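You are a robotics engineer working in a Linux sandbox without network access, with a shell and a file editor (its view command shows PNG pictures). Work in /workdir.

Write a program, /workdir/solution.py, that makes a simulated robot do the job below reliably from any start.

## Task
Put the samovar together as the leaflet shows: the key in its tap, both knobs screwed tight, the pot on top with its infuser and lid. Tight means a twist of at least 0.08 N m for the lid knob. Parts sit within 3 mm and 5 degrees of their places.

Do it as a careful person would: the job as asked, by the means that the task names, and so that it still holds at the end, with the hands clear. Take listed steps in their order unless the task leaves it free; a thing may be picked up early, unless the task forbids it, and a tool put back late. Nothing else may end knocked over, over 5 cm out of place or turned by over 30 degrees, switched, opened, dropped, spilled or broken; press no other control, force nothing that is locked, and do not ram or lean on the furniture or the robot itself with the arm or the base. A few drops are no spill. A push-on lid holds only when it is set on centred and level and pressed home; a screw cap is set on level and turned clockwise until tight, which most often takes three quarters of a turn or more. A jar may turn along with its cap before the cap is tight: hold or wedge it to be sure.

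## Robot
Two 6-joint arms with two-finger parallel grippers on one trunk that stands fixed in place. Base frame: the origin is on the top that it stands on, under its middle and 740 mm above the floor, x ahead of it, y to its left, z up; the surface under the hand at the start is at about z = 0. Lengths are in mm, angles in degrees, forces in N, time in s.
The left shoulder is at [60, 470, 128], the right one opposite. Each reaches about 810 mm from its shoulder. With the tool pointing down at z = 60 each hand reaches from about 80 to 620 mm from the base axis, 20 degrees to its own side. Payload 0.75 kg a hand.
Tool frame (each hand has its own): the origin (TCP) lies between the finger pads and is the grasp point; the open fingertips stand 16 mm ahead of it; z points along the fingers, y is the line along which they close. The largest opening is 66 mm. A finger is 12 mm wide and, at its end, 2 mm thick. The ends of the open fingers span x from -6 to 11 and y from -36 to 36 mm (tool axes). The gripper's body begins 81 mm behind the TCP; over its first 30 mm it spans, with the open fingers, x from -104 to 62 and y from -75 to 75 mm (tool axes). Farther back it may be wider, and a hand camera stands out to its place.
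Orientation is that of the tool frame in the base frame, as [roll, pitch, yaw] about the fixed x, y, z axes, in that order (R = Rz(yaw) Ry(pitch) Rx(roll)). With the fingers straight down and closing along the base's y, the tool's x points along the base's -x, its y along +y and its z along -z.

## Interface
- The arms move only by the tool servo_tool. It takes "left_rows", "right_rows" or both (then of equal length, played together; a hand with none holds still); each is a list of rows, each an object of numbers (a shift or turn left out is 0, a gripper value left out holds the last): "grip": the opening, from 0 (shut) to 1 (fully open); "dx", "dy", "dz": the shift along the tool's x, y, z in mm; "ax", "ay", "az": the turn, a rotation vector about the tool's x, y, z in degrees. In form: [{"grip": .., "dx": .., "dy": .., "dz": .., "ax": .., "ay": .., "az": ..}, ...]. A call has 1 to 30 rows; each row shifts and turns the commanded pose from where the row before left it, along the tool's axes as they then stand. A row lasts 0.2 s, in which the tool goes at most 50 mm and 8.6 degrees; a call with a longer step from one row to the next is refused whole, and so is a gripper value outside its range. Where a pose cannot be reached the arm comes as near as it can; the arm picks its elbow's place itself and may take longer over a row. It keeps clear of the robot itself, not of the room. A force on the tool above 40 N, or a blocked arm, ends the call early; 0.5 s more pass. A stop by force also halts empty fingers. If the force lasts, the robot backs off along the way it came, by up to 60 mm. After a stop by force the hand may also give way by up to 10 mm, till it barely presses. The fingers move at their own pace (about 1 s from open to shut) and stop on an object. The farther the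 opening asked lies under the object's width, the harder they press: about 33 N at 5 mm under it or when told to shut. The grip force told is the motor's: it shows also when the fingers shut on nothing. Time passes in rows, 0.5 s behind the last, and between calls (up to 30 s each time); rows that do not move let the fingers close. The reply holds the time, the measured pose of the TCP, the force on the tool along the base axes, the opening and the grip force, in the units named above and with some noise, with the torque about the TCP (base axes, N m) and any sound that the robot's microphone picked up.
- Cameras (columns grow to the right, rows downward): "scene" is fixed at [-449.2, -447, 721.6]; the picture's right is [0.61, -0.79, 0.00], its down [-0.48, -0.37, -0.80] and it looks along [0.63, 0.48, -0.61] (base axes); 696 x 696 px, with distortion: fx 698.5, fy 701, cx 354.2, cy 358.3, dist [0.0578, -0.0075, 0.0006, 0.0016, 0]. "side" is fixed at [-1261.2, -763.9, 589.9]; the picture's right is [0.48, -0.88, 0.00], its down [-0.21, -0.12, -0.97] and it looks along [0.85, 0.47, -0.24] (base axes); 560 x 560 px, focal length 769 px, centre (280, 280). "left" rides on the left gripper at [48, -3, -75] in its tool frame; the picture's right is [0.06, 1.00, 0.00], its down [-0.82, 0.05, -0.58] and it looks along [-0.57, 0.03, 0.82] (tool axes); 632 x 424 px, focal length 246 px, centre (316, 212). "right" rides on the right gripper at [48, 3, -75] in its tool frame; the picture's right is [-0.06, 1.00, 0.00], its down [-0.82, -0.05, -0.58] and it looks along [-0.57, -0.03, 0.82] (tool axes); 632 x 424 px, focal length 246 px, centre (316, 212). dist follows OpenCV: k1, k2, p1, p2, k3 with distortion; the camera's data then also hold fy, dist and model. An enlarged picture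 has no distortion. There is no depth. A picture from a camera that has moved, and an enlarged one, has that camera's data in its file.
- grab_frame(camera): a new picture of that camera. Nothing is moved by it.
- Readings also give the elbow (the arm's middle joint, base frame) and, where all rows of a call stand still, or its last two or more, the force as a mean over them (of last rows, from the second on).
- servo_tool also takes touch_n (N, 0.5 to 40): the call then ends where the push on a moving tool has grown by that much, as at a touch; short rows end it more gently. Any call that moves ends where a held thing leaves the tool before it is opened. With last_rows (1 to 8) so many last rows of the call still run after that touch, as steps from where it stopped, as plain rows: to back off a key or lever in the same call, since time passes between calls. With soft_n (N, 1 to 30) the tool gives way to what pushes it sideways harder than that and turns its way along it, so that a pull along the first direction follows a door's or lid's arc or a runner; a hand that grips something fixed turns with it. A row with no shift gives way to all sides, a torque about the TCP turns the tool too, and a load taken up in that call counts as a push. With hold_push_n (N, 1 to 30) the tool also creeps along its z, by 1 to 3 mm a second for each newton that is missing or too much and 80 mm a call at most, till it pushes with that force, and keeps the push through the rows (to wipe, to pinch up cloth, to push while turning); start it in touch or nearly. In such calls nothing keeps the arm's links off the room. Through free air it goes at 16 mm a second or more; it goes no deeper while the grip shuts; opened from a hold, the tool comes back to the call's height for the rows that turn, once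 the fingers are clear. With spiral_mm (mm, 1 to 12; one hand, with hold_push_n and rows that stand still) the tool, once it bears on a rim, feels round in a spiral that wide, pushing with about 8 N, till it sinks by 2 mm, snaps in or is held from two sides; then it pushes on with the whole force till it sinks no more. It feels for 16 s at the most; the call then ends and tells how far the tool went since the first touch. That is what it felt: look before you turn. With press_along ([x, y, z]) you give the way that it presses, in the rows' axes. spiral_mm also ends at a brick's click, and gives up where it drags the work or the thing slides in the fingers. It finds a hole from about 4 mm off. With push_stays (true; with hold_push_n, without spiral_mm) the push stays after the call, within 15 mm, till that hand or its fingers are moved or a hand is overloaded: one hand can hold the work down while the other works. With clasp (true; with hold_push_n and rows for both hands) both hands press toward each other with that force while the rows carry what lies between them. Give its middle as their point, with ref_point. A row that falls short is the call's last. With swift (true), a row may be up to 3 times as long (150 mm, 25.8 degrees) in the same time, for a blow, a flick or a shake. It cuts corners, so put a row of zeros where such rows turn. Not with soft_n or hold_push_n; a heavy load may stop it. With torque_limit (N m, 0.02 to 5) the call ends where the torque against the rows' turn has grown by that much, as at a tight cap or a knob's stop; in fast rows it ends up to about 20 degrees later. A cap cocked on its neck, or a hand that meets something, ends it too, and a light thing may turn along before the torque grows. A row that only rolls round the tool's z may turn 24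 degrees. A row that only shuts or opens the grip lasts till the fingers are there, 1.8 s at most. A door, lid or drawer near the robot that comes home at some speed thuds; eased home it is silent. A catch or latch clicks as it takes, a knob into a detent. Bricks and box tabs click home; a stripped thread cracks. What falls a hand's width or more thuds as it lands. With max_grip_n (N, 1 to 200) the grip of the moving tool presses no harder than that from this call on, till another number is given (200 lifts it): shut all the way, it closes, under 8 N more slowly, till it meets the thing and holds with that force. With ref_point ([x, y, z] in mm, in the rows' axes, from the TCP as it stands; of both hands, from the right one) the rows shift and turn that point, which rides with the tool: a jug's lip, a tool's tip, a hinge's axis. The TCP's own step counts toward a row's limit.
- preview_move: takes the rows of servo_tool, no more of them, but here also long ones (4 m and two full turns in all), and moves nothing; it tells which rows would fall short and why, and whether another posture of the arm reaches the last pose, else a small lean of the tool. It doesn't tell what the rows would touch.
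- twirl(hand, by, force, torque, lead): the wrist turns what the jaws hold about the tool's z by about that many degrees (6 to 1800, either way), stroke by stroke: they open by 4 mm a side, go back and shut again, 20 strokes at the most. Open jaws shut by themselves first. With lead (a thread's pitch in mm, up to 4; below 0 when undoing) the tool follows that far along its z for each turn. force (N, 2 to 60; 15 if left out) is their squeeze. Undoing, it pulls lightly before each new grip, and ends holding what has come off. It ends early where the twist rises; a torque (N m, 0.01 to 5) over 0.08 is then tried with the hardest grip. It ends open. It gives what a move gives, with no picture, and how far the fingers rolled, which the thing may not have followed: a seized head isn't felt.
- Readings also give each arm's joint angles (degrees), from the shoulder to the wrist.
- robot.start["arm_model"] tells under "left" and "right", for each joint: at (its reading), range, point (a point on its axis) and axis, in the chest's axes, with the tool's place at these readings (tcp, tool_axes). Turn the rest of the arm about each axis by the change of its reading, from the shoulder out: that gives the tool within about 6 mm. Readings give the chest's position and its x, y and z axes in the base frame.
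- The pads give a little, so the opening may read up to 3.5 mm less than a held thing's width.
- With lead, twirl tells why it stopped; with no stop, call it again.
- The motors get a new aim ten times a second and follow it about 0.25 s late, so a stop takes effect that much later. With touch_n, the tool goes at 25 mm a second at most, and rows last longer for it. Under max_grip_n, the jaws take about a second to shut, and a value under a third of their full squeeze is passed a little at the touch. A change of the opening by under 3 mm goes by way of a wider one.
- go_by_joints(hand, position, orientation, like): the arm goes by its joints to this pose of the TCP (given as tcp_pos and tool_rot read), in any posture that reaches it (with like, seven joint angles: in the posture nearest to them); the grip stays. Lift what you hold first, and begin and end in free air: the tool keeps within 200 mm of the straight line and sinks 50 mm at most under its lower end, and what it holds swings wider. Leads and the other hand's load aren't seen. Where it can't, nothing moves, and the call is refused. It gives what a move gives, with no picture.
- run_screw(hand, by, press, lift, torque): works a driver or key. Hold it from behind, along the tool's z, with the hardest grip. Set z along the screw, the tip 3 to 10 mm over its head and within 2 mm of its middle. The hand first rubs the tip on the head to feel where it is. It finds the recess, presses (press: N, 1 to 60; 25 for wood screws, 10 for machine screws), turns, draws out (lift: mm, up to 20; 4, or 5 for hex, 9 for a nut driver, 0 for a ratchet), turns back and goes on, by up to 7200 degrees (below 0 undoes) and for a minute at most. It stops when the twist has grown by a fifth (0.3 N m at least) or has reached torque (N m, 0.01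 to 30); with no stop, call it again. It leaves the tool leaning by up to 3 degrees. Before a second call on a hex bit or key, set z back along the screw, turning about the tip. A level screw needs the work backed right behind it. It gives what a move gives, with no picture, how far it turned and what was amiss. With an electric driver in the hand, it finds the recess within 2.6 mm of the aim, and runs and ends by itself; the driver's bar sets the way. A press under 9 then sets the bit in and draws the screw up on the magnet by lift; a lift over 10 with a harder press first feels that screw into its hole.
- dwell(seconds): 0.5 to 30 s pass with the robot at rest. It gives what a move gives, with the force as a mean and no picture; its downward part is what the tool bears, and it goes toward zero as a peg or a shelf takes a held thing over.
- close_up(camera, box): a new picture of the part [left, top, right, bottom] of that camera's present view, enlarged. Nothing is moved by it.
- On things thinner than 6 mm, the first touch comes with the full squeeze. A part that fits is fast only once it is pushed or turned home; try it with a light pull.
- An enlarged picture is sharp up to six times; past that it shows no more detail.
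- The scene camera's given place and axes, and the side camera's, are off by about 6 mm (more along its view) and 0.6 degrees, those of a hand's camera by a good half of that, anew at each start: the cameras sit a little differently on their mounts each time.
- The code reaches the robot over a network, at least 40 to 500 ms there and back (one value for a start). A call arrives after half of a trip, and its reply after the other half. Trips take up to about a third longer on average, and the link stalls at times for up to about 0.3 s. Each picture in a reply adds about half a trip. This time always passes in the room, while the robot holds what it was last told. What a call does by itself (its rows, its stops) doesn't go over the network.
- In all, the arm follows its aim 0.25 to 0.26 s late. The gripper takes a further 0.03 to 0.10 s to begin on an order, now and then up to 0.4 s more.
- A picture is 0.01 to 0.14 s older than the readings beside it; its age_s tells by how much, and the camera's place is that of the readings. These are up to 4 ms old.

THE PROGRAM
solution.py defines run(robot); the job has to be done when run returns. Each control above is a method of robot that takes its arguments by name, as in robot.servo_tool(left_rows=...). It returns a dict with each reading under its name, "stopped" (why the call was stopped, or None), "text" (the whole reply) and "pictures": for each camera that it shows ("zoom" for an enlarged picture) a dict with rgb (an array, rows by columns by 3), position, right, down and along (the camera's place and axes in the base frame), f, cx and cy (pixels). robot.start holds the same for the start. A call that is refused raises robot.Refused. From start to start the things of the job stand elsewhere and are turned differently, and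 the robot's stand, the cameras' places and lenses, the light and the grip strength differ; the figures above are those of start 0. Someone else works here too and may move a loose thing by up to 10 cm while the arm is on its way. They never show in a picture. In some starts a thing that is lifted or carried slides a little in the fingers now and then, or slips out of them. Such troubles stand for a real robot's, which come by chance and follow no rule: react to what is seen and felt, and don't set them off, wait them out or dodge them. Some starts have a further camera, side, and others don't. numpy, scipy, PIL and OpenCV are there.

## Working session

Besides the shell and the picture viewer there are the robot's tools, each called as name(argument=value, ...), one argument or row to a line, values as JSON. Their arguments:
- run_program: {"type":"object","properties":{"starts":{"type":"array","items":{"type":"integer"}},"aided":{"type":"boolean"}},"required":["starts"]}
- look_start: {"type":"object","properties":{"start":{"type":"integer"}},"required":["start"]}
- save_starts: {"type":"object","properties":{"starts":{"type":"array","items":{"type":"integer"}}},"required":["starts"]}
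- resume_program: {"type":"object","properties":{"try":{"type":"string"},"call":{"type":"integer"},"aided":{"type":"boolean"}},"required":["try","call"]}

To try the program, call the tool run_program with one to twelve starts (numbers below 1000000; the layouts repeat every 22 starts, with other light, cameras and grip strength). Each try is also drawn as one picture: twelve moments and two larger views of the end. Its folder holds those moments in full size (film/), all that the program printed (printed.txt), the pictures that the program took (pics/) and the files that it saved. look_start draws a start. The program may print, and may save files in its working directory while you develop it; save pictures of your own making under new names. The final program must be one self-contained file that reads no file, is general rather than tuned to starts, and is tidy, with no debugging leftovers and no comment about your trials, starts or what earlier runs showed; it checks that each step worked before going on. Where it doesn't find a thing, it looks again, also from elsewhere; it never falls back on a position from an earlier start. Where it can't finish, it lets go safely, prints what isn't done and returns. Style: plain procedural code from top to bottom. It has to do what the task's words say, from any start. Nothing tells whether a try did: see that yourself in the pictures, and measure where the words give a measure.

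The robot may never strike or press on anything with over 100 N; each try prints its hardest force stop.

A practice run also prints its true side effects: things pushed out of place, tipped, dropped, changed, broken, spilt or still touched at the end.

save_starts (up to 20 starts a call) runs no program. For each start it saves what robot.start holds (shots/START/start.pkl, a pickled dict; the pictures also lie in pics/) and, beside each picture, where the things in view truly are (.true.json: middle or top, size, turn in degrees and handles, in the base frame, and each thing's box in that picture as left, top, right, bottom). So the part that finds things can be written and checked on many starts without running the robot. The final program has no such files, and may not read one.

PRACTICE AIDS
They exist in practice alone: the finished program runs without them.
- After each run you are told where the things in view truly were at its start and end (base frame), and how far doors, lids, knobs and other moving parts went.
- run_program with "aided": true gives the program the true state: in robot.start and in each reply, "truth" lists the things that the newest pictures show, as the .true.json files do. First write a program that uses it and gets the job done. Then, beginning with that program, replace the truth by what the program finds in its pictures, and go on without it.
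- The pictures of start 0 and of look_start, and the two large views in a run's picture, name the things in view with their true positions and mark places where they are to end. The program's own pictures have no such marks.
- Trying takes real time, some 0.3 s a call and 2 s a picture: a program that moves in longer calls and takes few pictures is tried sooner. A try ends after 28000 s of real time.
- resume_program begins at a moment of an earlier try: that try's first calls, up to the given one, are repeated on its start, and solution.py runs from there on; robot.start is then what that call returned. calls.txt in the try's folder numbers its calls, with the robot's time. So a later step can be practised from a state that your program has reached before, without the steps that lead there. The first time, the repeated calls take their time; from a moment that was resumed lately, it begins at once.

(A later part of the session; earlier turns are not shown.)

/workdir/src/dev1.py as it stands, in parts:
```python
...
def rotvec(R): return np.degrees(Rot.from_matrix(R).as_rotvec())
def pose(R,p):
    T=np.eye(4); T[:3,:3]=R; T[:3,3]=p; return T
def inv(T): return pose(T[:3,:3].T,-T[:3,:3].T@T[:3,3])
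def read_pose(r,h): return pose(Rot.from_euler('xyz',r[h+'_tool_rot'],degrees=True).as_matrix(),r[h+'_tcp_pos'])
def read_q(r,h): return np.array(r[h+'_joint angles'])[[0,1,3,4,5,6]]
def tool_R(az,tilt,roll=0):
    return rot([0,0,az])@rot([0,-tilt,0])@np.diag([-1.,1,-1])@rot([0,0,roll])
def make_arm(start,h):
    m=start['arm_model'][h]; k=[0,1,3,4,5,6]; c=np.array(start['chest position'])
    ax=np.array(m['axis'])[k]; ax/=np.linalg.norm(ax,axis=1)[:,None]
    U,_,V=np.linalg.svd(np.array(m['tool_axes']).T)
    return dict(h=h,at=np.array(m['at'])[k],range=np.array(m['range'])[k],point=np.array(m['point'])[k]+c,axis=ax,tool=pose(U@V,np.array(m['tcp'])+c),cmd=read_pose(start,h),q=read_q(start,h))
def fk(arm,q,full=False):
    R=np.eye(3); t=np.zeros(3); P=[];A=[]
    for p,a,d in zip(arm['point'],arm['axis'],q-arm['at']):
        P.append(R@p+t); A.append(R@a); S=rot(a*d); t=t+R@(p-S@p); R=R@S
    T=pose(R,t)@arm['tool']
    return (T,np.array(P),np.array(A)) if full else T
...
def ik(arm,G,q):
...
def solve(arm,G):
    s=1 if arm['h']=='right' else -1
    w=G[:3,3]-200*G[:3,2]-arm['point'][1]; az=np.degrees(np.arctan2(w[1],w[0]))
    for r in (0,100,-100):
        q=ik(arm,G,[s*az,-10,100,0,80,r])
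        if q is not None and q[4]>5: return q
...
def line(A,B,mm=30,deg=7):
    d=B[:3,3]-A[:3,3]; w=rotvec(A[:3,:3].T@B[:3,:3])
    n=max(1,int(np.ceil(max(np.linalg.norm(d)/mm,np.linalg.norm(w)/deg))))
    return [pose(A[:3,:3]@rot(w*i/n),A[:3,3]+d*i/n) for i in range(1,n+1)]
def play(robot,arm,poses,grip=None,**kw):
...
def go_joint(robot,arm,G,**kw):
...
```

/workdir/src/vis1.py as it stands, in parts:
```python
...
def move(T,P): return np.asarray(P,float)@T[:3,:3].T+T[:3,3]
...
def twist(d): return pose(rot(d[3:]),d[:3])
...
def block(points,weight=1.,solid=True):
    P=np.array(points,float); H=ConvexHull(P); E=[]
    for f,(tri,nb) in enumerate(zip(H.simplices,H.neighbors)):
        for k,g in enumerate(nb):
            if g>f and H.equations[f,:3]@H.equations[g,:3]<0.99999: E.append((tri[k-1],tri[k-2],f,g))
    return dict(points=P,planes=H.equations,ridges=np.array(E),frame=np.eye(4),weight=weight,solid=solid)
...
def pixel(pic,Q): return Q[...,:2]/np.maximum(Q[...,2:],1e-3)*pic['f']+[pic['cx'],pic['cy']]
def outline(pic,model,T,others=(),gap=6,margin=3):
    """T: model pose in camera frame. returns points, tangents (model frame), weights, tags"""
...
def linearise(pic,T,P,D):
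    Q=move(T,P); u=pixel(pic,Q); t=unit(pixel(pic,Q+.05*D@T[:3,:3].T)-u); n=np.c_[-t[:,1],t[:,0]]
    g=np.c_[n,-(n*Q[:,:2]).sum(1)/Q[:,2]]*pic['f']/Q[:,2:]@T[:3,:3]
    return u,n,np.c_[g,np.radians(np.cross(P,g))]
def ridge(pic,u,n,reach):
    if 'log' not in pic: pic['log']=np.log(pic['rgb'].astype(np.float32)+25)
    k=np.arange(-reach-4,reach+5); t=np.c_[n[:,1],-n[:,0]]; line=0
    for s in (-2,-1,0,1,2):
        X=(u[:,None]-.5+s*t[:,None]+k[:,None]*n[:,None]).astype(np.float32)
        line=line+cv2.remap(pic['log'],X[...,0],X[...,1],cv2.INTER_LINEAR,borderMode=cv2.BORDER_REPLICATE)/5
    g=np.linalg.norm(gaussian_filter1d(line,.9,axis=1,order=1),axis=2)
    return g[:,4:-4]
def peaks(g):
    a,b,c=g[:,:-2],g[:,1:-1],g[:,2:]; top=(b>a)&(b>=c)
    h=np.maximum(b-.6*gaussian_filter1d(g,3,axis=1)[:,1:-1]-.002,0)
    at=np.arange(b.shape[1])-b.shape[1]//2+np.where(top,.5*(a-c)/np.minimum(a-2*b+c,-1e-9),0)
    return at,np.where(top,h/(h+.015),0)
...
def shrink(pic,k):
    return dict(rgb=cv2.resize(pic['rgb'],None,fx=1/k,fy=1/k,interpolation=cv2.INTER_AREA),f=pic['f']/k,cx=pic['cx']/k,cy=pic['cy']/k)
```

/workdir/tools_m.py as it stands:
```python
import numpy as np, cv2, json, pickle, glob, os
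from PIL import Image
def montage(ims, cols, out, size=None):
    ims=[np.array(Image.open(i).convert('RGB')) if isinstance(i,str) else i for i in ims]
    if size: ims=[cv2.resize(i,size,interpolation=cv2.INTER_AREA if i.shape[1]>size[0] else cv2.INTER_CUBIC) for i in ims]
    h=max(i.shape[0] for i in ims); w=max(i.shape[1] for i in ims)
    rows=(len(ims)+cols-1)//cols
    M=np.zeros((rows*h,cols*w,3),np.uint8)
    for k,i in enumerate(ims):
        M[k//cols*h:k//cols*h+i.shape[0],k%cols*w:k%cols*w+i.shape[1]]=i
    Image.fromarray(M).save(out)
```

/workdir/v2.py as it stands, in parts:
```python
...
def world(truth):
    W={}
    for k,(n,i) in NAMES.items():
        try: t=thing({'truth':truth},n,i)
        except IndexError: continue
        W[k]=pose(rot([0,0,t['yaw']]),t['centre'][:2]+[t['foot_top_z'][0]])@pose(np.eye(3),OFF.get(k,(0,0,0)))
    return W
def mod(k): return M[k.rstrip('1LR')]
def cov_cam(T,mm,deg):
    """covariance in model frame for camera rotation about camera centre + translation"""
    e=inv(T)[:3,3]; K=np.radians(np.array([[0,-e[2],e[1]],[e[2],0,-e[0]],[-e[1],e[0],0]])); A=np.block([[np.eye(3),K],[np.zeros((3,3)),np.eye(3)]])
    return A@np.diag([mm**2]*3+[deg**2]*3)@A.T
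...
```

View /workdir/v/a.png

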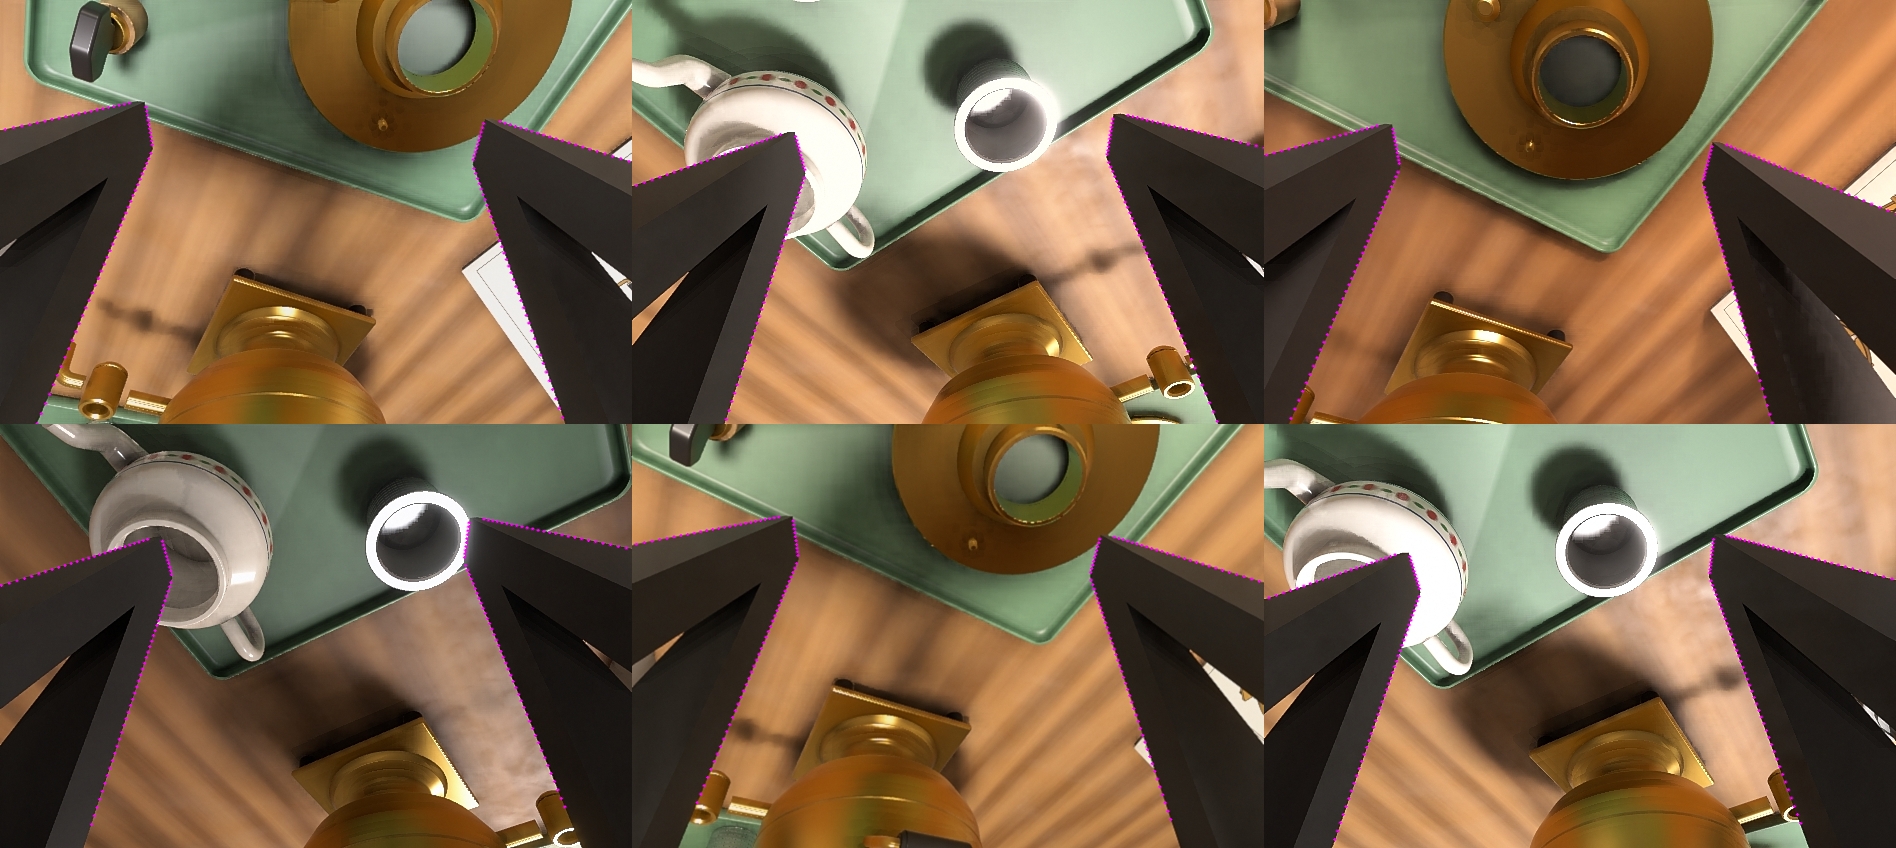

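```bash
cd /workdir && cat >> src/models1.py <<'E'
def fingers(gap):
    tip=[(-1.4,-.1,16),(8.2,-.1,16),(8.2,2.4,16),(-1.4,2.4,16),(-34,9,-75),(26,9,-75),(26,41,-75),(-34,41,-75)]
    heel=[(x,y,z) for x,z in [(15,-40),(27,-50),(33,-75),(0,-75)] for y in (6,45)]
    return [block((np.array(P)+[0,gap/2,0])*[1,s,1],0) for P in (tip,heel) for s in (1,-1)]
def placed(model,T):
    return [dict(s,frame=T@s['frame']) for s in model]
E
cat > t10.py <<'E'
exec(open('v2.py').read())
x,mounts=pickle.load(open('v/mounts.pkl','rb')); out={}; ims=[]
for s in (22,5,14):
    log,truth=pickle.load(open(f'runs/009_start{s}/log.pkl','rb')); W=world(truth)
    for i,l in enumerate(log):
        h=l['h']; p=l['p']; Tm=mounts[f'{s}{h}']; tool=read_pose(l['r'],h)
        ks=['body']+(['trayL','lid','key','knob','knob1'] if h=='left' else ['trayR','pot','cap','crown','infuser'])
        if i%23>14: ks=list(W)
        m=sum([placed(mod(k),W[k]) for k in ks],[]); T=Tm@inv(tool); oth=[(fingers(66),Tm)]
        T1,s1,_=fit(shrink(p,2),m,T,cov_cam(T,8,2.5),oth); T2,s2,C=fit(p,m,T1,cov_cam(T1,2,.5),oth)
        l['T']=T2; l['s']=s2; E=inv(tool)@inv(T2)@Tm
        if s==5: print(i,h,round(s1,2),round(s2,2),'tool frame err',E[:3,3],rotvec(E[:3,:3]),'q',read_q(l['r'],h).round())
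        if s==5 and i in(0,4,16,23,30,40):
            im=p['rgb'].copy(); P,D,w,_=outline(p,m,T2,oth)
            for u in pixel(p,move(T2,P)): cv2.circle(im,tuple(int(v) for v in np.rint((u-.5)*8)),7,(255,0,255),-1,cv2.LINE_AA,3)
            ims.append(im)
    out[s]=(log,W)
pickle.dump(out,open('v/views.pkl','wb')); montage(ims,3,'v/a.png')
E
time python t10.py
```

```text
0 left 0.62 0.62 tool frame err [ 0.09 11.75 -0.04] [-2.11  2.36 -0.8 ] q [ 66. -26. 120.  -0.  86.   1.]
1 left 0.66 0.6 tool frame err [ 0.97 10.89  0.58] [-0.9   2.79 -0.28] q [ 51. -41. 138.   4.  71. -11.]
2 left 0.66 0.63 tool frame err [-2.51  8.28 -5.26] [-2.77  2.42 -2.29] q [ 48.   2. 102.   8. 108.  10.]
3 left 0.66 0.63 tool frame err [ 1.96 13.49 -3.47] [-1.34  3.05 -0.69] q [ 70. -23. 125.  -5.  90. -12.]
4 left 0.68 0.64 tool frame err [11.86  5.56 -3.93] [ 1.09  2.94 -1.67] q [ 75. -11. 109.  -1. 102. -58.]
5 left 0.64 0.61 tool frame err [ 8.49  2.28 -5.32] [ 1.6   3.52 -2.  ] q [ 52.  -8. 109.  -7.  99. -77.]
6 left 0.63 0.56 tool frame err [ 6.36  7.37 -0.57] [ 0.14  2.89 -0.76] q [ 66. -20. 117.  -1.  80. -41.]
7 left 0.68 0.64 tool frame err [10.29  8.64 -5.6 ] [-0.12  3.47 -1.69] q [ 76.  -9. 115.   4. 105. -35.]
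8 left 0.63 0.62 tool frame err [ 4.35 10.92 -2.45] [-0.42  3.27 -1.27] q [ 62. -13. 110.   0.  94. -30.]
9 left 0.67 0.63 tool frame err [12.15  6.26 -2.02] [ 1.85  2.54 -0.97] q [ 71. -38. 129.   1.  85. -63.]
10 left 0.66 0.63 tool frame err [-6.27 11.03  0.13] [-2.51  0.38 -1.03] q [ 80. -26. 119.  -5.  80.  38.]
11 left 0.65 0.62 tool frame err [-8.74  8.28 -0.37] [-2.76 -0.34 -0.86] q [ 75. -20. 116.  -1.  82.  53.]
12 left 0.64 0.61 tool frame err [ 6.68 10.09 -1.83] [ 0.37  3.08 -0.63] q [ 64. -39. 129.   8.  80. -34.]
13 left 0.62 0.61 tool frame err [ 3.62  5.28 -5.22] [-0.48  4.04 -2.42] q [ 48.   3.  99.   6. 110. -40.]
14 left 0.67 0.61 tool frame err [-3.16  5.58 -3.45] [-3.18 -1.39 -2.7 ] q [ 41. -10. 111.   6. 102.  50.]
15 left 0.65 0.64 tool frame err [-0.9   6.49  1.17] [-2.44  0.81 -1.48] q [73. -2. 86. -7. 71. 24.]
16 left 0.43 0.46 tool frame err [-3.47  9.08  3.63] [-1.41  0.3  -0.98] q [64. 15. 55. -1. 98. 40.]
17 left 0.62 0.61 tool frame err [5.72 0.35 1.61] [ 0.88  2.49 -3.27] q [ 63.  34.  31.   1. 113. -51.]
18 left 0.64 0.69 tool frame err [1.84 6.27 1.08] [-2.62  0.78 -2.2 ] q [68. 22. 54. -4. 91. 19.]
19 left 0.59 0.63 tool frame err [2.37 6.65 1.67] [-2.41  1.5  -2.13] q [64. 10. 66.  1. 92. 12.]
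20 left 0.62 0.64 tool frame err [5.3  4.07 1.07] [-1.14  2.62 -2.13] q [ 70.  17.  60.   3.  93. -25.]
21 left 0.62 0.6 tool frame err [5.76 2.14 1.66] [-0.32  2.85 -1.59] q [ 64.   4.  75.  -4.  76. -40.]
22 left 0.61 0.65 tool frame err [1.42 6.02 1.61] [-2.49  1.22 -1.74] q [62. 10. 72.  7. 82. 17.]
23 right 0.62 0.58 tool frame err [ 3.95 -3.51  2.75] [-0.28  1.77  0.15] q [ 66. -25. 120.  -0.  86.   1.]
24 right 0.64 0.6 tool frame err [ 5.72 -1.1   2.17] [-1.38  0.81  0.44] q [ 58. -31. 130.  -0.  78. -44.]
25 right 0.72 0.69 tool frame err [-2.   -5.94  2.4 ] [0.66 0.9  0.54] q [ 53. -20. 122.  -4.  72.  62.]
26 right 0.7 0.66 tool frame err [-2.07 -7.7   1.13] [0.93 1.23 0.78] q [ 75. -30. 130.  -2.  73.  67.]
27 right 0.71 0.67 tool frame err [-2.54 -5.21  0.25] [0.83 1.05 0.64] q [ 54. -14. 115.   2.  98.  59.]
28 right 0.7 0.62 tool frame err [ 4.76 -5.08 -0.65] [-1.59  1.86 -0.28] q [ 71. -26. 121.  -2. 101. -22.]
29 right 0.65 0.58 tool frame err [7.54 1.49 2.59] [-1.72  0.19  0.31] q [ 72. -20. 125.  -6.  83. -57.]
30 right 0.65 0.56 tool frame err [ 2.47 -5.61  3.08] [0.09 1.2  0.53] q [ 61. -24. 126.  -8.  71.  23.]
31 right 0.64 0.6 tool frame err [ 3.51 -3.43  2.9 ] [-0.59  1.35  0.1 ] q [ 53. -11. 106.  -2.  89.  -7.]
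32 right 0.66 0.63 tool frame err [ 3.99 -5.32  2.22] [-0.5   1.47  0.44] q [ 62. -21. 126.   1.  87.   5.]
33 right 0.66 0.58 tool frame err [ 3.7  -2.97  2.  ] [-0.23  2.06  0.17] q [ 82. -15. 114.  -5.  95.  -5.]
34 right 0.67 0.64 tool frame err [ 4.13 -2.43  1.72] [-1.65  1.    0.19] q [ 53. -11. 111.  -6.  99. -47.]
35 right 0.65 0.64 tool frame err [ 3.59 -5.61  2.09] [-0.14  1.95  0.24] q [ 74. -41. 132.  -0.  86.  10.]
36 right 0.7 0.68 tool frame err [-5.19 -6.77 -0.4 ] [1.1  1.23 0.79] q [ 79. -20. 117.   2.  89.  79.]
37 right 0.65 0.59 tool frame err [ 6.79 -2.37  2.22] [-1.11  1.42  0.63] q [ 76. -28. 130.  -1.  78. -25.]
38 right 0.54 0.55 tool frame err [ 3.33 -5.59  4.29] [ 1.11 -0.08  0.52] q [73. 10. 72. -2. 80. 59.]
39 right 0.56 0.55 tool frame err [0.51 6.89 2.05] [-1.05 -0.45  1.08] q [  53.    6.   76.   20.   78. -101.]
40 right 0.64 0.62 tool frame err [7.34 0.66 3.77] [-0.14  1.26  0.35] q [75.  6. 78. -8. 76. -5.]
41 right 0.52 0.62 tool frame err [4.27 5.34 2.17] [-1.55  0.63  0.7 ] q [ 69.  12.  63.   3.  83. -65.]
42 right 0.61 0.6 tool frame err [ 6.01 -0.54  4.1 ] [-0.33  1.08  0.01] q [71. 12. 71. -9. 88. -8.]
43 right 0.62 0.64 tool frame err [5.78 5.28 2.85] [-0.74  0.98  0.21] q [ 75.   2.  84. -12.  66. -36.]
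44 right 0.64 0.64 tool frame err [8.3  3.98 1.24] [-0.55 -0.48  1.11] q [ 61.   8.  79.  14.  62. -48.]
45 right 0.58 0.62 tool frame err [6.37 5.76 2.87] [-0.62  1.17  0.37] q [ 73.   2.  85.  -5.  64. -41.]
real	0m40.735s
user	1m13.102s
sys	0m3.182s
```

View /workdir/v/a.png

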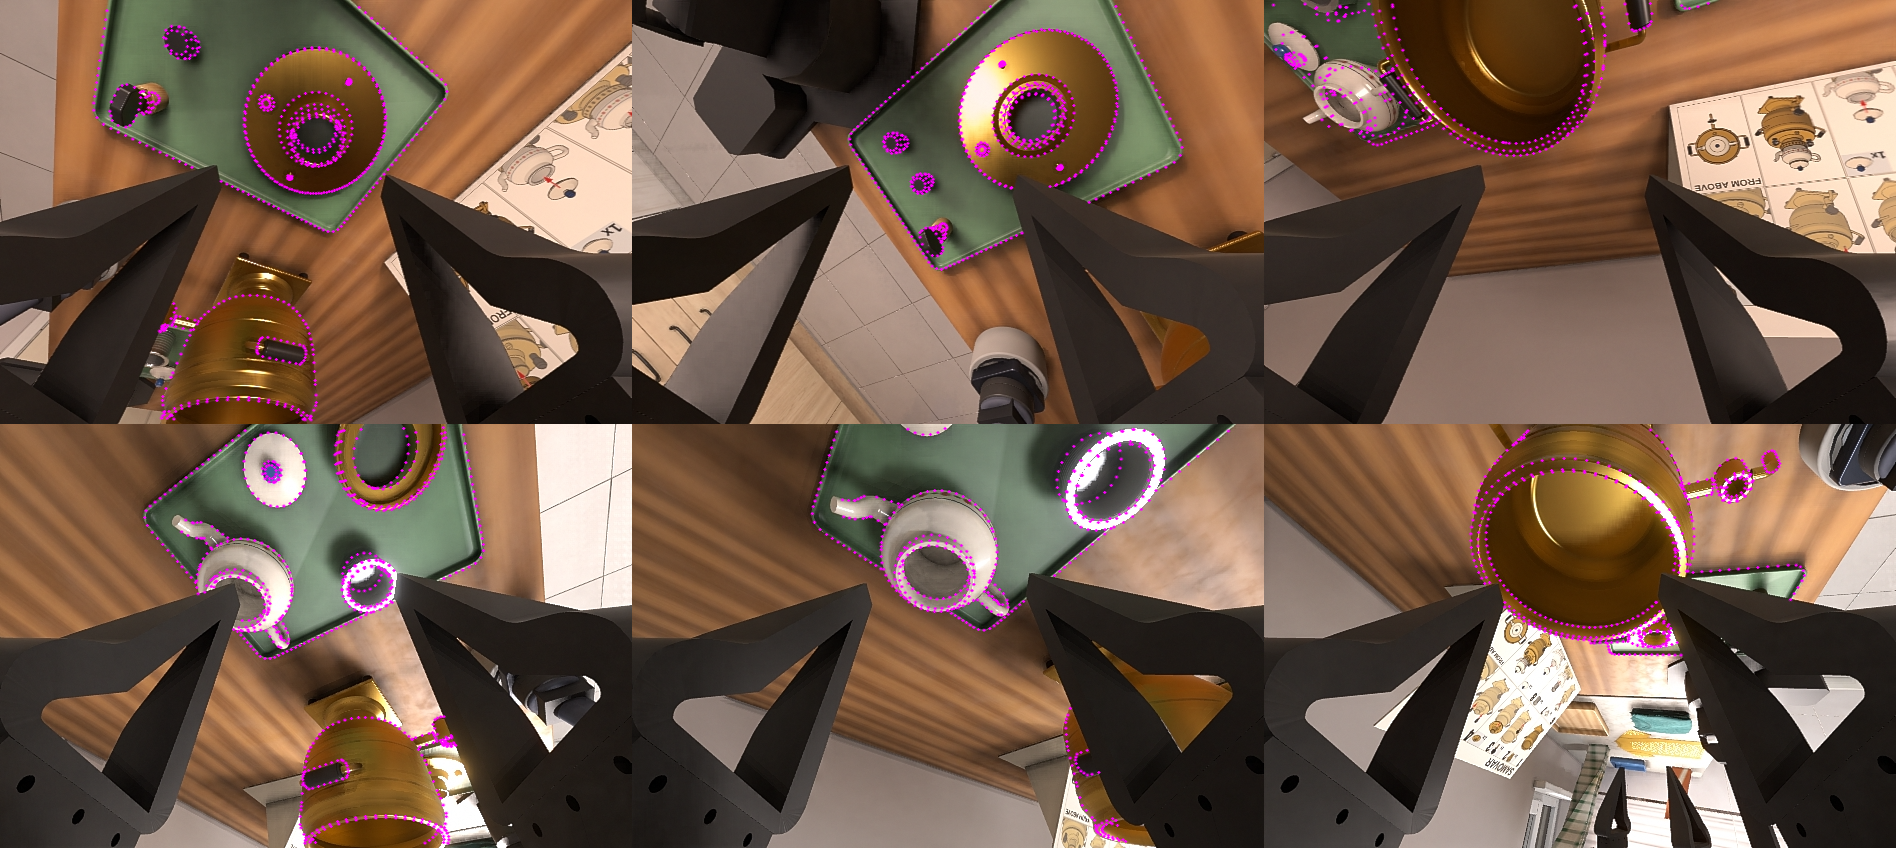

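```bash
cd /workdir && cat > t11.py <<'E'
exec(open('v2.py').read())
out=pickle.load(open('v/views.pkl','rb')); x,mounts=pickle.load(open('v/mounts.pkl','rb'))
def vec(X): return np.r_[X[:3,3],rotvec(X[:3,:3])]
def adj(T):
    R=T[:3,:3]; p=T[:3,3]; K=np.array([[0,-p[2],p[1]],[p[2],0,-p[0]],[-p[1],p[0],0]])
    return np.block([[R,np.radians(K@R)],[np.zeros((3,3)),R]])
for s,(log,W) in out.items():
    W0=dict(W); keys=list(W); nv=len(log); N=6*nv+6*len(keys)
    for sig in (3,2.5,2,1.5,1.2,1,.8,.8):
        A=np.eye(N)*1e-3; b=np.zeros(N)
        for j,k in enumerate(keys):
            o=6*nv+6*j; L=np.diag(1/np.array([.4,.4,.2,.02,.02,.4])**2); A[o:o+6,o:o+6]+=L; b[o:o+6]-=L@vec(inv(W0[k])@W[k])
        for i,l in enumerate(log):
            p=l['p']; Tm=mounts[f"{s}{l['h']}"]; sc=[]
            for j,k in enumerate(keys):
                if k.startswith('tray'): wt=.3
                else: wt=1
                T=l['T']@W[k]
                if np.linalg.norm(T[:3,3])>600: continue
                P,D,w,_=outline(p,mod(k),T,[(fingers(66),Tm)]+([(M['body'][:1],l['T']@W['body'])] if k!='body' else []))
                if len(P)<8: continue
                u,nn,J=linearise(p,T,P,D); at,h=peaks(ridge(p,u,nn,int(3*sig)+4)); pr=h*np.exp(-.5*(at/sig)**2); tot=pr.sum(1)+.1; w=w*wt
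                JJ=np.c_[J@adj(inv(W[k])),J]; idx=np.r_[6*i+np.arange(6),6*nv+6*j+np.arange(6)]
                A[np.ix_(idx,idx)]+=(JJ.T*(w*pr.sum(1)/tot))@JJ; b[idx]+=JJ.T@(w*(pr*at).sum(1)/tot); sc+=list(pr.max(1))
            l['s']=np.mean(sc); l['A']=A[6*i:6*i+6,6*i:6*i+6].copy()
        d=np.linalg.solve(A,b)
        for i,l in enumerate(log): l['T']=l['T']@twist(d[6*i:6*i+6])
        for j,k in enumerate(keys): W[k]=W[k]@twist(d[6*nv+6*j:6*nv+6*j+6])
    print(s,np.sort([l['s'] for l in log])[[0,1,2,3,23]])
    for k in keys: print('  ',k,vec(inv(W0[k])@W[k])[[0,1,2,5]])
pickle.dump(out,open('v/views2.pkl','wb'))
E
time python t11.py
cat > t12.py <<'E'
exec(open('v2.py').read())
from scipy.optimize import least_squares
out=pickle.load(open('v/views2.pkl','rb')); x,mounts=pickle.load(open('v/mounts.pkl','rb'))
def vec(X): return np.r_[X[:3,3],rotvec(X[:3,:3])]
for s,(log,W) in out.items():
    st=pickle.load(open(f'shots/{s}/start.pkl','rb'))
    for h in ('left','right'):
        arm=make_arm(st,h); L=[l for l in log if l['h']==h and l['s']>.42]; Tm=mounts[f'{s}{h}']; rows=[]
        for l in L:
            q=read_q(l['r'],h); Tt=inv(l['T'])@Tm; Tr=read_pose(l['r'],h)
            q=ik(arm,Tr,q); qt=ik(arm,Tt,q); qc=ik(arm,l['cmd'],q); rows.append(np.r_[q,qt-q,qc-q])
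        rows=np.array(rows); print(s,h,'mean',rows[:,6:12].mean(0),'sd',rows[:,6:12].std(0))
        if s==5 and h=='left': print(rows)
E
python t12.py
```

```text
22 [0.36 0.42 0.49 0.55 0.63]
   pot [-0.05 -0.88  0.24 -0.43]
   cap [0.09 0.15 0.46 0.  ]
   crown [-0.13 -0.13 -0.09  0.  ]
   infuser [ 0.08 -0.35 -0.01 -0.  ]
   knob [-0.62 -0.33  0.18  0.  ]
   knob1 [-0.61  0.08  0.14 -0.  ]
   lid [-0.06 -0.43  0.73 -0.57]
   key [ 0.25 -0.63  0.2  -0.23]
   trayR [ 0.97  0.65 -1.29 -0.16]
   trayL [ 0.15  0.14 -1.86 -0.5 ]
   body [-0.2   1.71  1.3  -0.03]
5 [0.45 0.56 0.57 0.57 0.63]
   pot [-0.51 -0.23  0.18 -0.37]
   cap [-0.35 -0.22  0.4  -0.  ]
   crown [ 0.17 -0.3  -0.14  0.  ]
   infuser [ 0.18 -0.82  0.   -0.  ]
   knob [ 0.17 -0.32  0.14 -0.  ]
   knob1 [0.06 0.37 0.12 0.  ]
   lid [-0.52 -0.39  0.65  0.14]
   key [ 0.03 -0.55 -0.13 -0.02]
   trayR [ 0.83  0.74 -1.35 -0.3 ]
   trayL [ 0.05  0.21 -1.01 -0.03]
   body [-0.05  1.49  1.14 -0.1 ]
14 [0.52 0.55 0.56 0.57 0.62]
   pot [-0.74 -0.53  0.33  0.03]
   cap [-0.04  0.05  0.38 -0.  ]
   crown [ 0.31 -0.47 -0.03 -0.  ]
   infuser [ 0.26 -0.44  0.09  0.  ]
   knob [-0.5   0.06  0.12 -0.  ]
   knob1 [-0.8  -0.11  0.15 -0.  ]
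   lid [-0.24 -0.29  0.53 -0.47]
   key [ 0.07 -0.32  0.02  0.04]
   trayR [ 0.92  0.8  -1.54  0.17]
   trayL [ 0.68 -0.14 -1.73 -0.08]
   body [ 0.11  1.29  1.68 -0.38]
22 left mean [ 0.73  0.11  0.13 -1.21 -0.46 -2.47] sd [0.33 0.25 0.26 0.23 0.2  0.42]
22 right mean [ 0.25 -1.41  1.09  3.23 -2.23  2.97] sd [0.44 0.29 0.6  0.48 0.61 1.7 ]
5 left mean [-0.69  1.28 -1.59 -1.98  2.4   0.81] sd [0.96 0.56 1.11 0.61 0.75 1.26]
[[ 65.62 -25.84 120.36  -0.09  85.63   1.28  -1.42   1.09  -0.81  -1.92   1.77  -0.22   0.19  -0.51   0.47   0.1   -0.07  -0.52]
 [ 51.36 -40.84 138.25   4.35  70.6  -11.12  -2.02   1.75  -0.93  -1.16   1.52  -1.07  -0.23   0.15  -0.08  -0.02   0.26  -0.08]
 [ 47.55   1.74 101.49   8.31 108.53   9.7    0.28   1.84  -2.21  -2.63   2.99   2.01   0.04   0.98  -0.73   0.02   0.64   0.38]
 [ 70.21 -23.22 124.72  -4.87  90.21 -11.61  -1.28   1.34  -1.26  -2.33   1.94  -0.14   0.2   -0.69   0.72  -0.11  -0.4   -0.26]
 [ 75.19 -10.87 109.13  -0.92 102.12 -57.98  -0.93   1.33  -1.45  -2.48   2.54   0.4   -0.02   0.87  -0.57   0.56   0.32  -0.65]
 [ 51.89  -8.22 109.04  -7.37  98.75 -76.95   0.46   1.04  -1.62  -2.95   2.6    2.07  -0.33   0.8   -0.29  -0.22  -0.29  -0.42]
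 [ 66.17 -20.1  117.36  -1.07  79.52 -40.46  -1.     0.89  -0.84  -1.64   1.79   0.43   0.1   -0.44   0.22   0.4   -0.31   0.01]
 [ 75.52  -9.34 114.68   3.66 105.07 -34.85  -0.69   1.3   -1.47  -2.78   2.91   0.71   0.28   1.07  -0.63   0.4    0.81  -0.07]
 [ 62.39 -13.   109.53   0.21  94.34 -29.61  -0.81   1.11  -1.25  -2.23   2.11   0.73  -0.43  -0.5   -0.73  -0.1   -0.09  -0.  ]
 [ 70.72 -38.12 128.6    1.43  85.4  -62.7   -2.84   1.53  -1.07  -1.34   2.01  -1.68  -0.15   0.12   0.16   0.51  -0.03  -0.57]
 [ 80.02 -26.17 119.14  -4.88  80.34  37.6   -1.81   0.33  -0.46  -1.49   1.44  -0.59  -0.05   0.86  -0.6    0.37  -0.23  -0.03]
 [ 74.95 -19.99 116.41  -0.97  82.11  53.32  -1.01   0.79  -0.86  -2.06   1.91   0.48  -0.51   0.93  -0.46   0.55   0.14   0.08]
 [ 63.73 -39.13 128.6    7.5   79.69 -34.18  -2.4    1.33  -0.99  -1.15   2.23  -1.28   0.03   0.11  -0.03   0.25   0.12  -0.08]
 [ 47.71   2.79  99.29   5.98 110.12 -40.08   0.53   1.34  -1.89  -2.75   2.81   2.38  -0.1    1.28  -0.73  -0.2    0.57  -0.03]
 [ 40.78 -10.35 110.94   6.38 101.81  49.92   1.05   0.84  -1.26  -2.87   2.12   3.2    0.11  -0.69   0.34  -0.1   -0.17   0.73]
 [ 73.24  -1.62  86.15  -7.05  71.35  24.43  -0.25   0.96  -1.44  -1.81   2.17   1.31  -0.05   1.15  -1.18   0.22  -0.28  -0.13]
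 [ 63.81  14.77  55.29  -1.27  97.41  39.9   -1.23   1.06  -1.24  -0.42   1.69  -0.32  -0.34   1.2   -1.17   0.5    0.6    0.15]
 [ 63.41  34.05  30.67   0.75 112.53 -50.89   0.04   3.46  -6.37  -1.84   5.18   1.97   0.14   0.13   0.54   0.15  -0.32  -0.07]
 [ 68.21  21.86  53.73  -3.77  91.46  19.15  -0.16   1.33  -2.18  -1.79   2.81   1.69   0.15  -1.45   0.16   0.08   0.02   0.23]
 [ 64.34   9.65  65.66   0.8   92.5   11.78  -0.18   1.14  -1.62  -1.87   2.56   1.57  -0.15  -1.15   0.39   0.23   0.24  -0.36]
 [ 70.32  16.67  59.66   2.69  92.71 -24.63  -0.04   1.15  -1.85  -2.06   2.71   1.62   0.19   0.85  -0.66   0.35   0.23  -0.4 ]
 [ 63.67   3.75  75.45  -4.55  75.81 -39.99  -0.07   1.31  -1.89  -1.91   2.74   1.72  -0.31  -1.14   0.57   0.07  -0.62  -0.37]
 [ 62.32  10.49  72.19   7.04  81.49  17.47   0.02   1.12  -1.7   -1.98   2.6    1.76  -0.14   0.64  -0.12   0.5   -0.     0.32]]
5 right mean [-1.02  0.14  0.29  0.26  1.02 -0.58] sd [0.56 0.23 0.34 0.3  0.32 0.58]
14 left mean [ 2.58 -0.16  0.12 -3.07 -2.32  1.16] sd [0.77 0.45 0.48 0.65 0.3  0.81]
14 right mean [-0.5  -0.67  0.46  1.63 -0.24 -1.24] sd [0.35 0.31 0.33 0.29 0.29 0.47]
real	0m41.893s
user	0m40.508s
sys	0m1.552s
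```

```bash
cd /workdir && cat > t12.py <<'E'
exec(open('v2.py').read())
from scipy.optimize import least_squares
out=pickle.load(open('v/views2.pkl','rb')); x,mounts=pickle.load(open('v/mounts.pkl','rb'))
def vec(X): return np.r_[X[:3,3],rotvec(X[:3,:3])]
def grav(arm,q):
    T,P,A=fk(arm,q,True); cs=[(P[2],.5,1),((P[2]+P[4])/2,.6,2),(P[4],.3,3),(move(T,[-15,0,-105]),.8,5)]
    return np.array([sum(m*9.81e-3*np.cross(c-P[j],[0,0,-1])@A[j] for c,m,k in cs if k>=j) for j in range(6)])
for s,(log,W) in out.items():
    st=pickle.load(open(f'shots/{s}/start.pkl','rb'))
    for h in ('left','right'):
        arm=make_arm(st,h); L=[l for l in log if l['h']==h and l['s']>.5]; Tm=mounts[f'{s}{h}']
        for l in L:
            l['q']=ik(arm,read_pose(l['r'],h),read_q(l['r'],h)); l['g']=grav(arm,l['q']); l['e']=ik(arm,l['cmd'],l['q'])-l['q']
        def res(p,pr):
            r=[]
            for l in L:
                Tt=inv(l['T'])@Tm; Tp=twist(p[12:18])@fk(arm,l['q']+p[:6]+p[18:24]*l['g']+p[24:30]*np.tanh(l['e']/.15))@twist(p[6:12])
                r.append(vec(inv(Tp)@Tt)/[.5,.5,.5,.15,.15,.15])
            return np.r_[np.ravel(r),p/pr]
        for name,pr in [('off',[3]*6+[.5]*3+[.3]*3+[1e-3]*18),('off+base',[3]*6+[.5]*3+[.3]*3+[4]*3+[1]*3+[1e-3]*12),('off+mount',[3]*6+[5]*3+[3]*3+[1e-3]*18),('all',[3]*6+[5]*3+[3]*3+[4]*3+[1]*3+[1e-3]*12),('all+sag',[3]*6+[5]*3+[3]*3+[4]*3+[1]*3+[1]*6+[1e-3]*6),('all+sag+bl',[3]*6+[5]*3+[3]*3+[4]*3+[1]*3+[1]*6+[.3]*6)]:
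            o=least_squares(res,np.zeros(30),args=(np.array(pr),),loss='soft_l1',f_scale=2,x_scale=np.array(pr),max_nfev=15); r=o.fun[:-30].reshape(-1,6)*[.5,.5,.5,.15,.15,.15]
            print(s,h,name.ljust(11),np.sqrt((r**2).mean(0)))
        print(o.x.reshape(-1,6))
E
time python t12.py
```

```text
22 left off         [0.64 0.73 0.44 0.24 0.17 0.19]
22 left off+base    [0.58 0.71 0.43 0.21 0.16 0.17]
22 left off+mount   [0.64 0.73 0.44 0.24 0.17 0.19]
22 left all         [0.58 0.71 0.44 0.21 0.17 0.17]
22 left all+sag     [0.58 0.72 0.44 0.2  0.16 0.17]
22 left all+sag+bl  [0.58 0.71 0.43 0.2  0.16 0.14]
[[ 0.57 -0.37 -0.05 -1.11 -0.49 -1.31]
 [-0.   -0.16 -0.07  0.1   0.07  1.31]
 [-0.11  0.47 -3.52  0.4  -0.02  0.02]
 [ 0.    0.01  0.06 -0.16 -0.28  0.56]
 [ 0.    0.01  0.   -0.02 -0.01  0.13]]
22 right off         [1.32 1.53 1.47 0.38 0.23 0.13]
22 right off+base    [0.37 0.38 0.59 0.21 0.13 0.11]
22 right off+mount   [1.34 1.59 1.43 0.37 0.22 0.13]
22 right all         [0.37 0.38 0.59 0.21 0.13 0.11]
22 right all+sag     [0.39 0.38 0.49 0.18 0.13 0.1 ]
22 right all+sag+bl  [0.38 0.38 0.49 0.18 0.13 0.09]
[[ 0.33 -0.06 -1.35  2.92 -2.56  1.24]
 [-0.12 -0.15 -0.71 -0.18  0.23  1.24]
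 [-1.46 -3.81  0.06 -0.01  0.29 -1.  ]
 [ 0.   -0.01  0.29 -0.49 -0.57  0.64]
 [ 0.04 -0.01  0.02  0.04  0.04  0.02]]
5 left off         [1.69 1.65 1.69 0.37 0.43 0.29]
5 left off+base    [0.61 0.73 0.53 0.25 0.23 0.22]
5 left off+mount   [1.74 1.63 1.69 0.36 0.43 0.29]
5 left all         [0.61 0.73 0.53 0.25 0.23 0.22]
5 left all+sag     [0.61 0.75 0.51 0.24 0.2  0.22]
5 left all+sag+bl  [0.61 0.77 0.46 0.24 0.2  0.2 ]
[[  0.46  -1.49  -0.29  -2.6    2.54   1.29]
 [  0.38   0.42  -0.48   0.32  -0.1   -1.29]
 [  0.85   0.12 -10.52   1.24   0.87  -0.56]
 [  0.     0.    -0.01  -0.78  -0.3   -0.01]
 [  0.02   0.01   0.05   0.02   0.04   0.14]]
5 right off         [1.35 1.52 0.64 0.2  0.33 0.15]
5 right off+base    [0.52 0.51 0.62 0.2  0.24 0.14]
5 right off+mount   [1.43 1.45 0.63 0.2  0.33 0.14]
5 right all         [0.53 0.49 0.62 0.2  0.24 0.13]
5 right all+sag     [0.5  0.48 0.55 0.17 0.2  0.13]
5 right all+sag+bl  [0.5  0.43 0.54 0.17 0.2  0.09]
[[-0.35  0.47 -1.08  0.42  0.8   0.33]
 [ 0.16  0.03 -2.37 -0.19  0.16  0.33]
 [ 1.69 -3.96 -1.84 -0.07 -0.31  0.57]
 [ 0.   -0.03  0.35 -1.   -0.72  0.84]
 [ 0.06  0.01  0.02  0.02  0.06  0.12]]
14 left off         [1.82 2.07 1.12 0.59 0.49 0.3 ]
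14 left off+base    [1.52 1.82 0.56 0.52 0.43 0.27]
14 left off+mount   [1.87 2.04 1.13 0.59 0.49 0.3 ]
14 left all         [1.51 1.81 0.56 0.52 0.43 0.27]
14 left all+sag     [1.49 1.84 0.58 0.53 0.42 0.26]
14 left all+sag+bl  [1.41 1.8  0.5  0.54 0.42 0.25]
[[ 2.18 -0.75  0.32 -3.33 -2.44 -0.  ]
 [-0.31 -0.37 -1.09  0.02  0.03  0.  ]
 [-2.12 -1.98 -4.    0.47  0.47  0.74]
 [ 0.    0.02 -0.07 -0.09 -0.3   1.34]
 [-0.05 -0.05 -0.09 -0.03 -0.09 -0.03]]
14 right off         [0.45 0.9  0.99 0.31 0.23 0.15]
14 right off+base    [0.43 0.67 0.83 0.27 0.22 0.15]
14 right off+mount   [0.47 0.87 0.98 0.31 0.23 0.15]
14 right all         [0.43 0.67 0.83 0.27 0.22 0.15]
14 right all+sag     [0.43 0.66 0.76 0.26 0.22 0.14]
14 right all+sag+bl  [0.41 0.67 0.76 0.26 0.21 0.12]
[[-0.06  0.18 -1.91  1.46 -0.13 -0.53]
 [-0.56 -0.19 -0.11 -0.19  0.1  -0.53]
 [-0.06 -3.24 -0.15  0.09  0.05 -0.23]
 [-0.   -0.02  0.37 -0.47 -0.48  0.18]
 [-0.01 -0.02 -0.02 -0.07 -0.03 -0.1 ]]
real	1m6.222s
user	1m5.980s
sys	0m0.384s
```

```bash
cd /workdir && cat src/dev1.py > solution.py && cat >> solution.py <<'E'
def run(robot):
    s=robot.start; A={h:make_arm(s,h) for h in ('left','right')}; log=[]
    go_joint(robot,A['left'],pose(tool_R(-65,0),[200,280,250]))
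    h='right'; a=A[h]
    for G in (pose(tool_R(67,30),[250,0,320]),pose(tool_R(45,0),[200,-270,180])):
        go_joint(robot,a,G); q=ik(a,a['cmd'],a['q']); L=[]
        for d,n in ((.1,25),(-.1,40),(.3,14),(-.3,14),(1.5,2),(-1.5,3),(0,4)):
            for i in range(n):
                q=q+d*np.array([1,1,-1,1,1,1]); r=play(robot,a,[fk(a,q)])
                L.append(np.r_[q,ik(a,read_pose(r,h),q),read_q(r,h),r[h+'_ft_force'],r['t']])
        log.append(np.array(L))
    pickle.dump(log,open('log.pkl','wb'))
E
```

```text
(no output)
```

run_program(
  starts=[5,14],
  aided=true,
)

```text
start 5: the program ran to its end; ended at 177 s after 207 calls; force stops 0; side effects: none; picture: runs/010_start5/film.png
truly, at the start (base frame, mm): brass samovar middle [202.0, 2.0, 92.0], turned -88.0 degrees; tap key middle [34.0, 212.0, 38.0], turned -92.0 degrees; samovar lid middle [186.0, 262.0, 26.0], turned -92.0 degrees; samovar crown middle [75.0, -297.0, 24.0], turned -90.0 degrees; flowered samovar pot middle [237.0, -264.0, 44.0], turned -90.0 degrees; tea infuser middle [131.0, -204.0, 26.0], turned -90.0 degrees; china pot lid middle [163.0, -331.0, 21.0], turned -90.0 degrees; lid knob middle [52.0, 327.0, 18.0], turned -92.0 degrees; lid knob middle [51.0, 272.0, 18.0], turned -92.0 degrees; green tray middle [155.0, -262.0, 7.0], turned -90.0 degrees; green tray middle [136.0, 264.0, 15.0], turned -92.0 degrees; samovar leaflet middle [491.0, 345.0, 133.0], turned -94.0 degrees
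truly, at the end (base frame, mm): brass samovar middle [202.0, 2.0, 92.0], turned -88.0 degrees; tap key middle [34.0, 212.0, 38.0], turned -92.0 degrees; samovar lid middle [186.0, 262.0, 26.0], turned -92.0 degrees; samovar crown middle [75.0, -297.0, 24.0], turned -90.0 degrees; flowered samovar pot middle [237.0, -264.0, 44.0], turned -90.0 degrees; tea infuser middle [131.0, -204.0, 26.0], turned -90.0 degrees; china pot lid middle [163.0, -331.0, 21.0], turned -90.0 degrees; lid knob middle [52.0, 327.0, 18.0], turned -92.0 degrees; lid knob middle [51.0, 272.0, 18.0], turned -92.0 degrees; green tray middle [155.0, -262.0, 7.0], turned -90.0 degrees; green tray middle [136.0, 264.0, 15.0], turned -92.0 degrees; samovar leaflet middle [491.0, 345.0, 133.0], turned -94.0 degrees

start 14: the program ran to its end; ended at 164 s after 207 calls; force stops 0; side effects: none; picture: runs/010_start14/film.png
truly, at the start (base frame, mm): brass samovar middle [197.0, -5.0, 92.0], turned -88.0 degrees; tap key middle [60.0, 212.0, 38.0], turned -93.0 degrees; samovar lid middle [213.0, 259.0, 26.0], turned -93.0 degrees; samovar crown middle [105.0, -303.0, 24.0], turned -86.0 degrees; flowered samovar pot middle [264.0, -258.0, 44.0], turned -86.0 degrees; tea infuser middle [153.0, -206.0, 26.0], turned -86.0 degrees; china pot lid middle [195.0, -330.0, 21.0], turned -86.0 degrees; lid knob middle [81.0, 326.0, 18.0], turned -93.0 degrees; lid knob middle [78.0, 271.0, 18.0], turned -93.0 degrees; green tray middle [182.0, -262.0, 7.0], turned -86.0 degrees; green tray middle [163.0, 262.0, 15.0], turned -93.0 degrees; samovar leaflet middle [513.0, 306.0, 133.0], turned -81.0 degrees
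truly, at the end (base frame, mm): brass samovar middle [197.0, -5.0, 92.0], turned -88.0 degrees; tap key middle [60.0, 212.0, 38.0], turned -93.0 degrees; samovar lid middle [213.0, 259.0, 26.0], turned -93.0 degrees; samovar crown middle [105.0, -303.0, 24.0], turned -86.0 degrees; flowered samovar pot middle [264.0, -258.0, 44.0], turned -86.0 degrees; tea infuser middle [153.0, -206.0, 26.0], turned -86.0 degrees; china pot lid middle [195.0, -330.0, 21.0], turned -86.0 degrees; lid knob middle [81.0, 326.0, 18.0], turned -93.0 degrees; lid knob middle [78.0, 271.0, 18.0], turned -93.0 degrees; green tray middle [182.0, -262.0, 7.0], turned -86.0 degrees; green tray middle [163.0, 262.0, 15.0], turned -93.0 degrees; samovar leaflet middle [513.0, 306.0, 133.0], turned -81.0 degrees
```

```bash
cd /workdir && cat > t13.py <<'E'
from tools_m import *
ims=[]
for s in (5,14):
  for L in pickle.load(open(f'runs/010_start{s}/log.pkl','rb')):
    for j in range(6):
        im=np.full((240,316,3),255,np.uint8); c=L[:,j]-L[0,j]; q=L[:,6+j]-L[0,j]
        for v in range(-3,4): cv2.line(im,(0,int(120-v*35)),(316,int(120-v*35)),(220,220,220),1)
        for y,col in((c,(0,0,255)),(q,(255,0,0))):
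            P=np.c_[np.arange(len(y))*3+3,120-y*35].astype(np.int32); cv2.polylines(im,[P],False,col,1,cv2.LINE_AA)
        cv2.putText(im,f'{s} j{j}',(3,12),0,.4,(0,0,0)); ims.append(im)
montage(ims,6,'v/a.png')
np.set_printoptions(precision=2,suppress=True,linewidth=160)
print(np.c_[L[:40,:6]-L[:40,6:12],L[:40,18:21]][::3])
E
python t13.py
```

```text
[[-0.32 -0.27  0.13  0.24  0.42 -0.25  3.8   5.8   1.3 ]
 [-0.28  0.07 -0.32  0.36  0.45 -0.27  3.3   3.9   1.  ]
 [-0.28  0.38 -0.55  0.48  0.3  -0.14  1.5  -0.8  -2.6 ]
 [ 0.21  0.73 -0.81 -0.17  0.38  0.19 -1.5  -2.7  -3.  ]
 [ 0.06  1.02 -0.87 -0.01  0.28  0.25 -2.2  -3.8  -4.  ]
 [ 0.04  1.27 -0.99  0.08  0.51 -0.04 -2.9  -6.   -3.5 ]
 [ 0.07  1.32 -1.   -0.02  0.36 -0.06 -4.   -5.8  -4.1 ]
 [ 0.04  0.99 -0.67 -0.01  0.32 -0.07 -3.7  -4.6  -3.7 ]
 [ 0.09  1.05 -0.68 -0.    0.23  0.1  -2.2  -5.6  -3.3 ]
 [-0.14  0.67 -0.29 -0.18 -0.01 -0.14 -0.9  -0.2   1.3 ]
 [-0.16  0.39 -0.02 -0.14 -0.18 -0.4   0.9   1.7   2.9 ]
 [-0.24  0.04  0.32 -0.2  -0.42 -0.2   0.1   2.9   2.2 ]
 [-0.31 -0.22  0.12 -0.14 -0.04 -0.3   2.1   4.9   2.5 ]
 [-0.4  -0.41  0.26 -0.12 -0.26 -0.44  2.9   6.7   1.9 ]]
```

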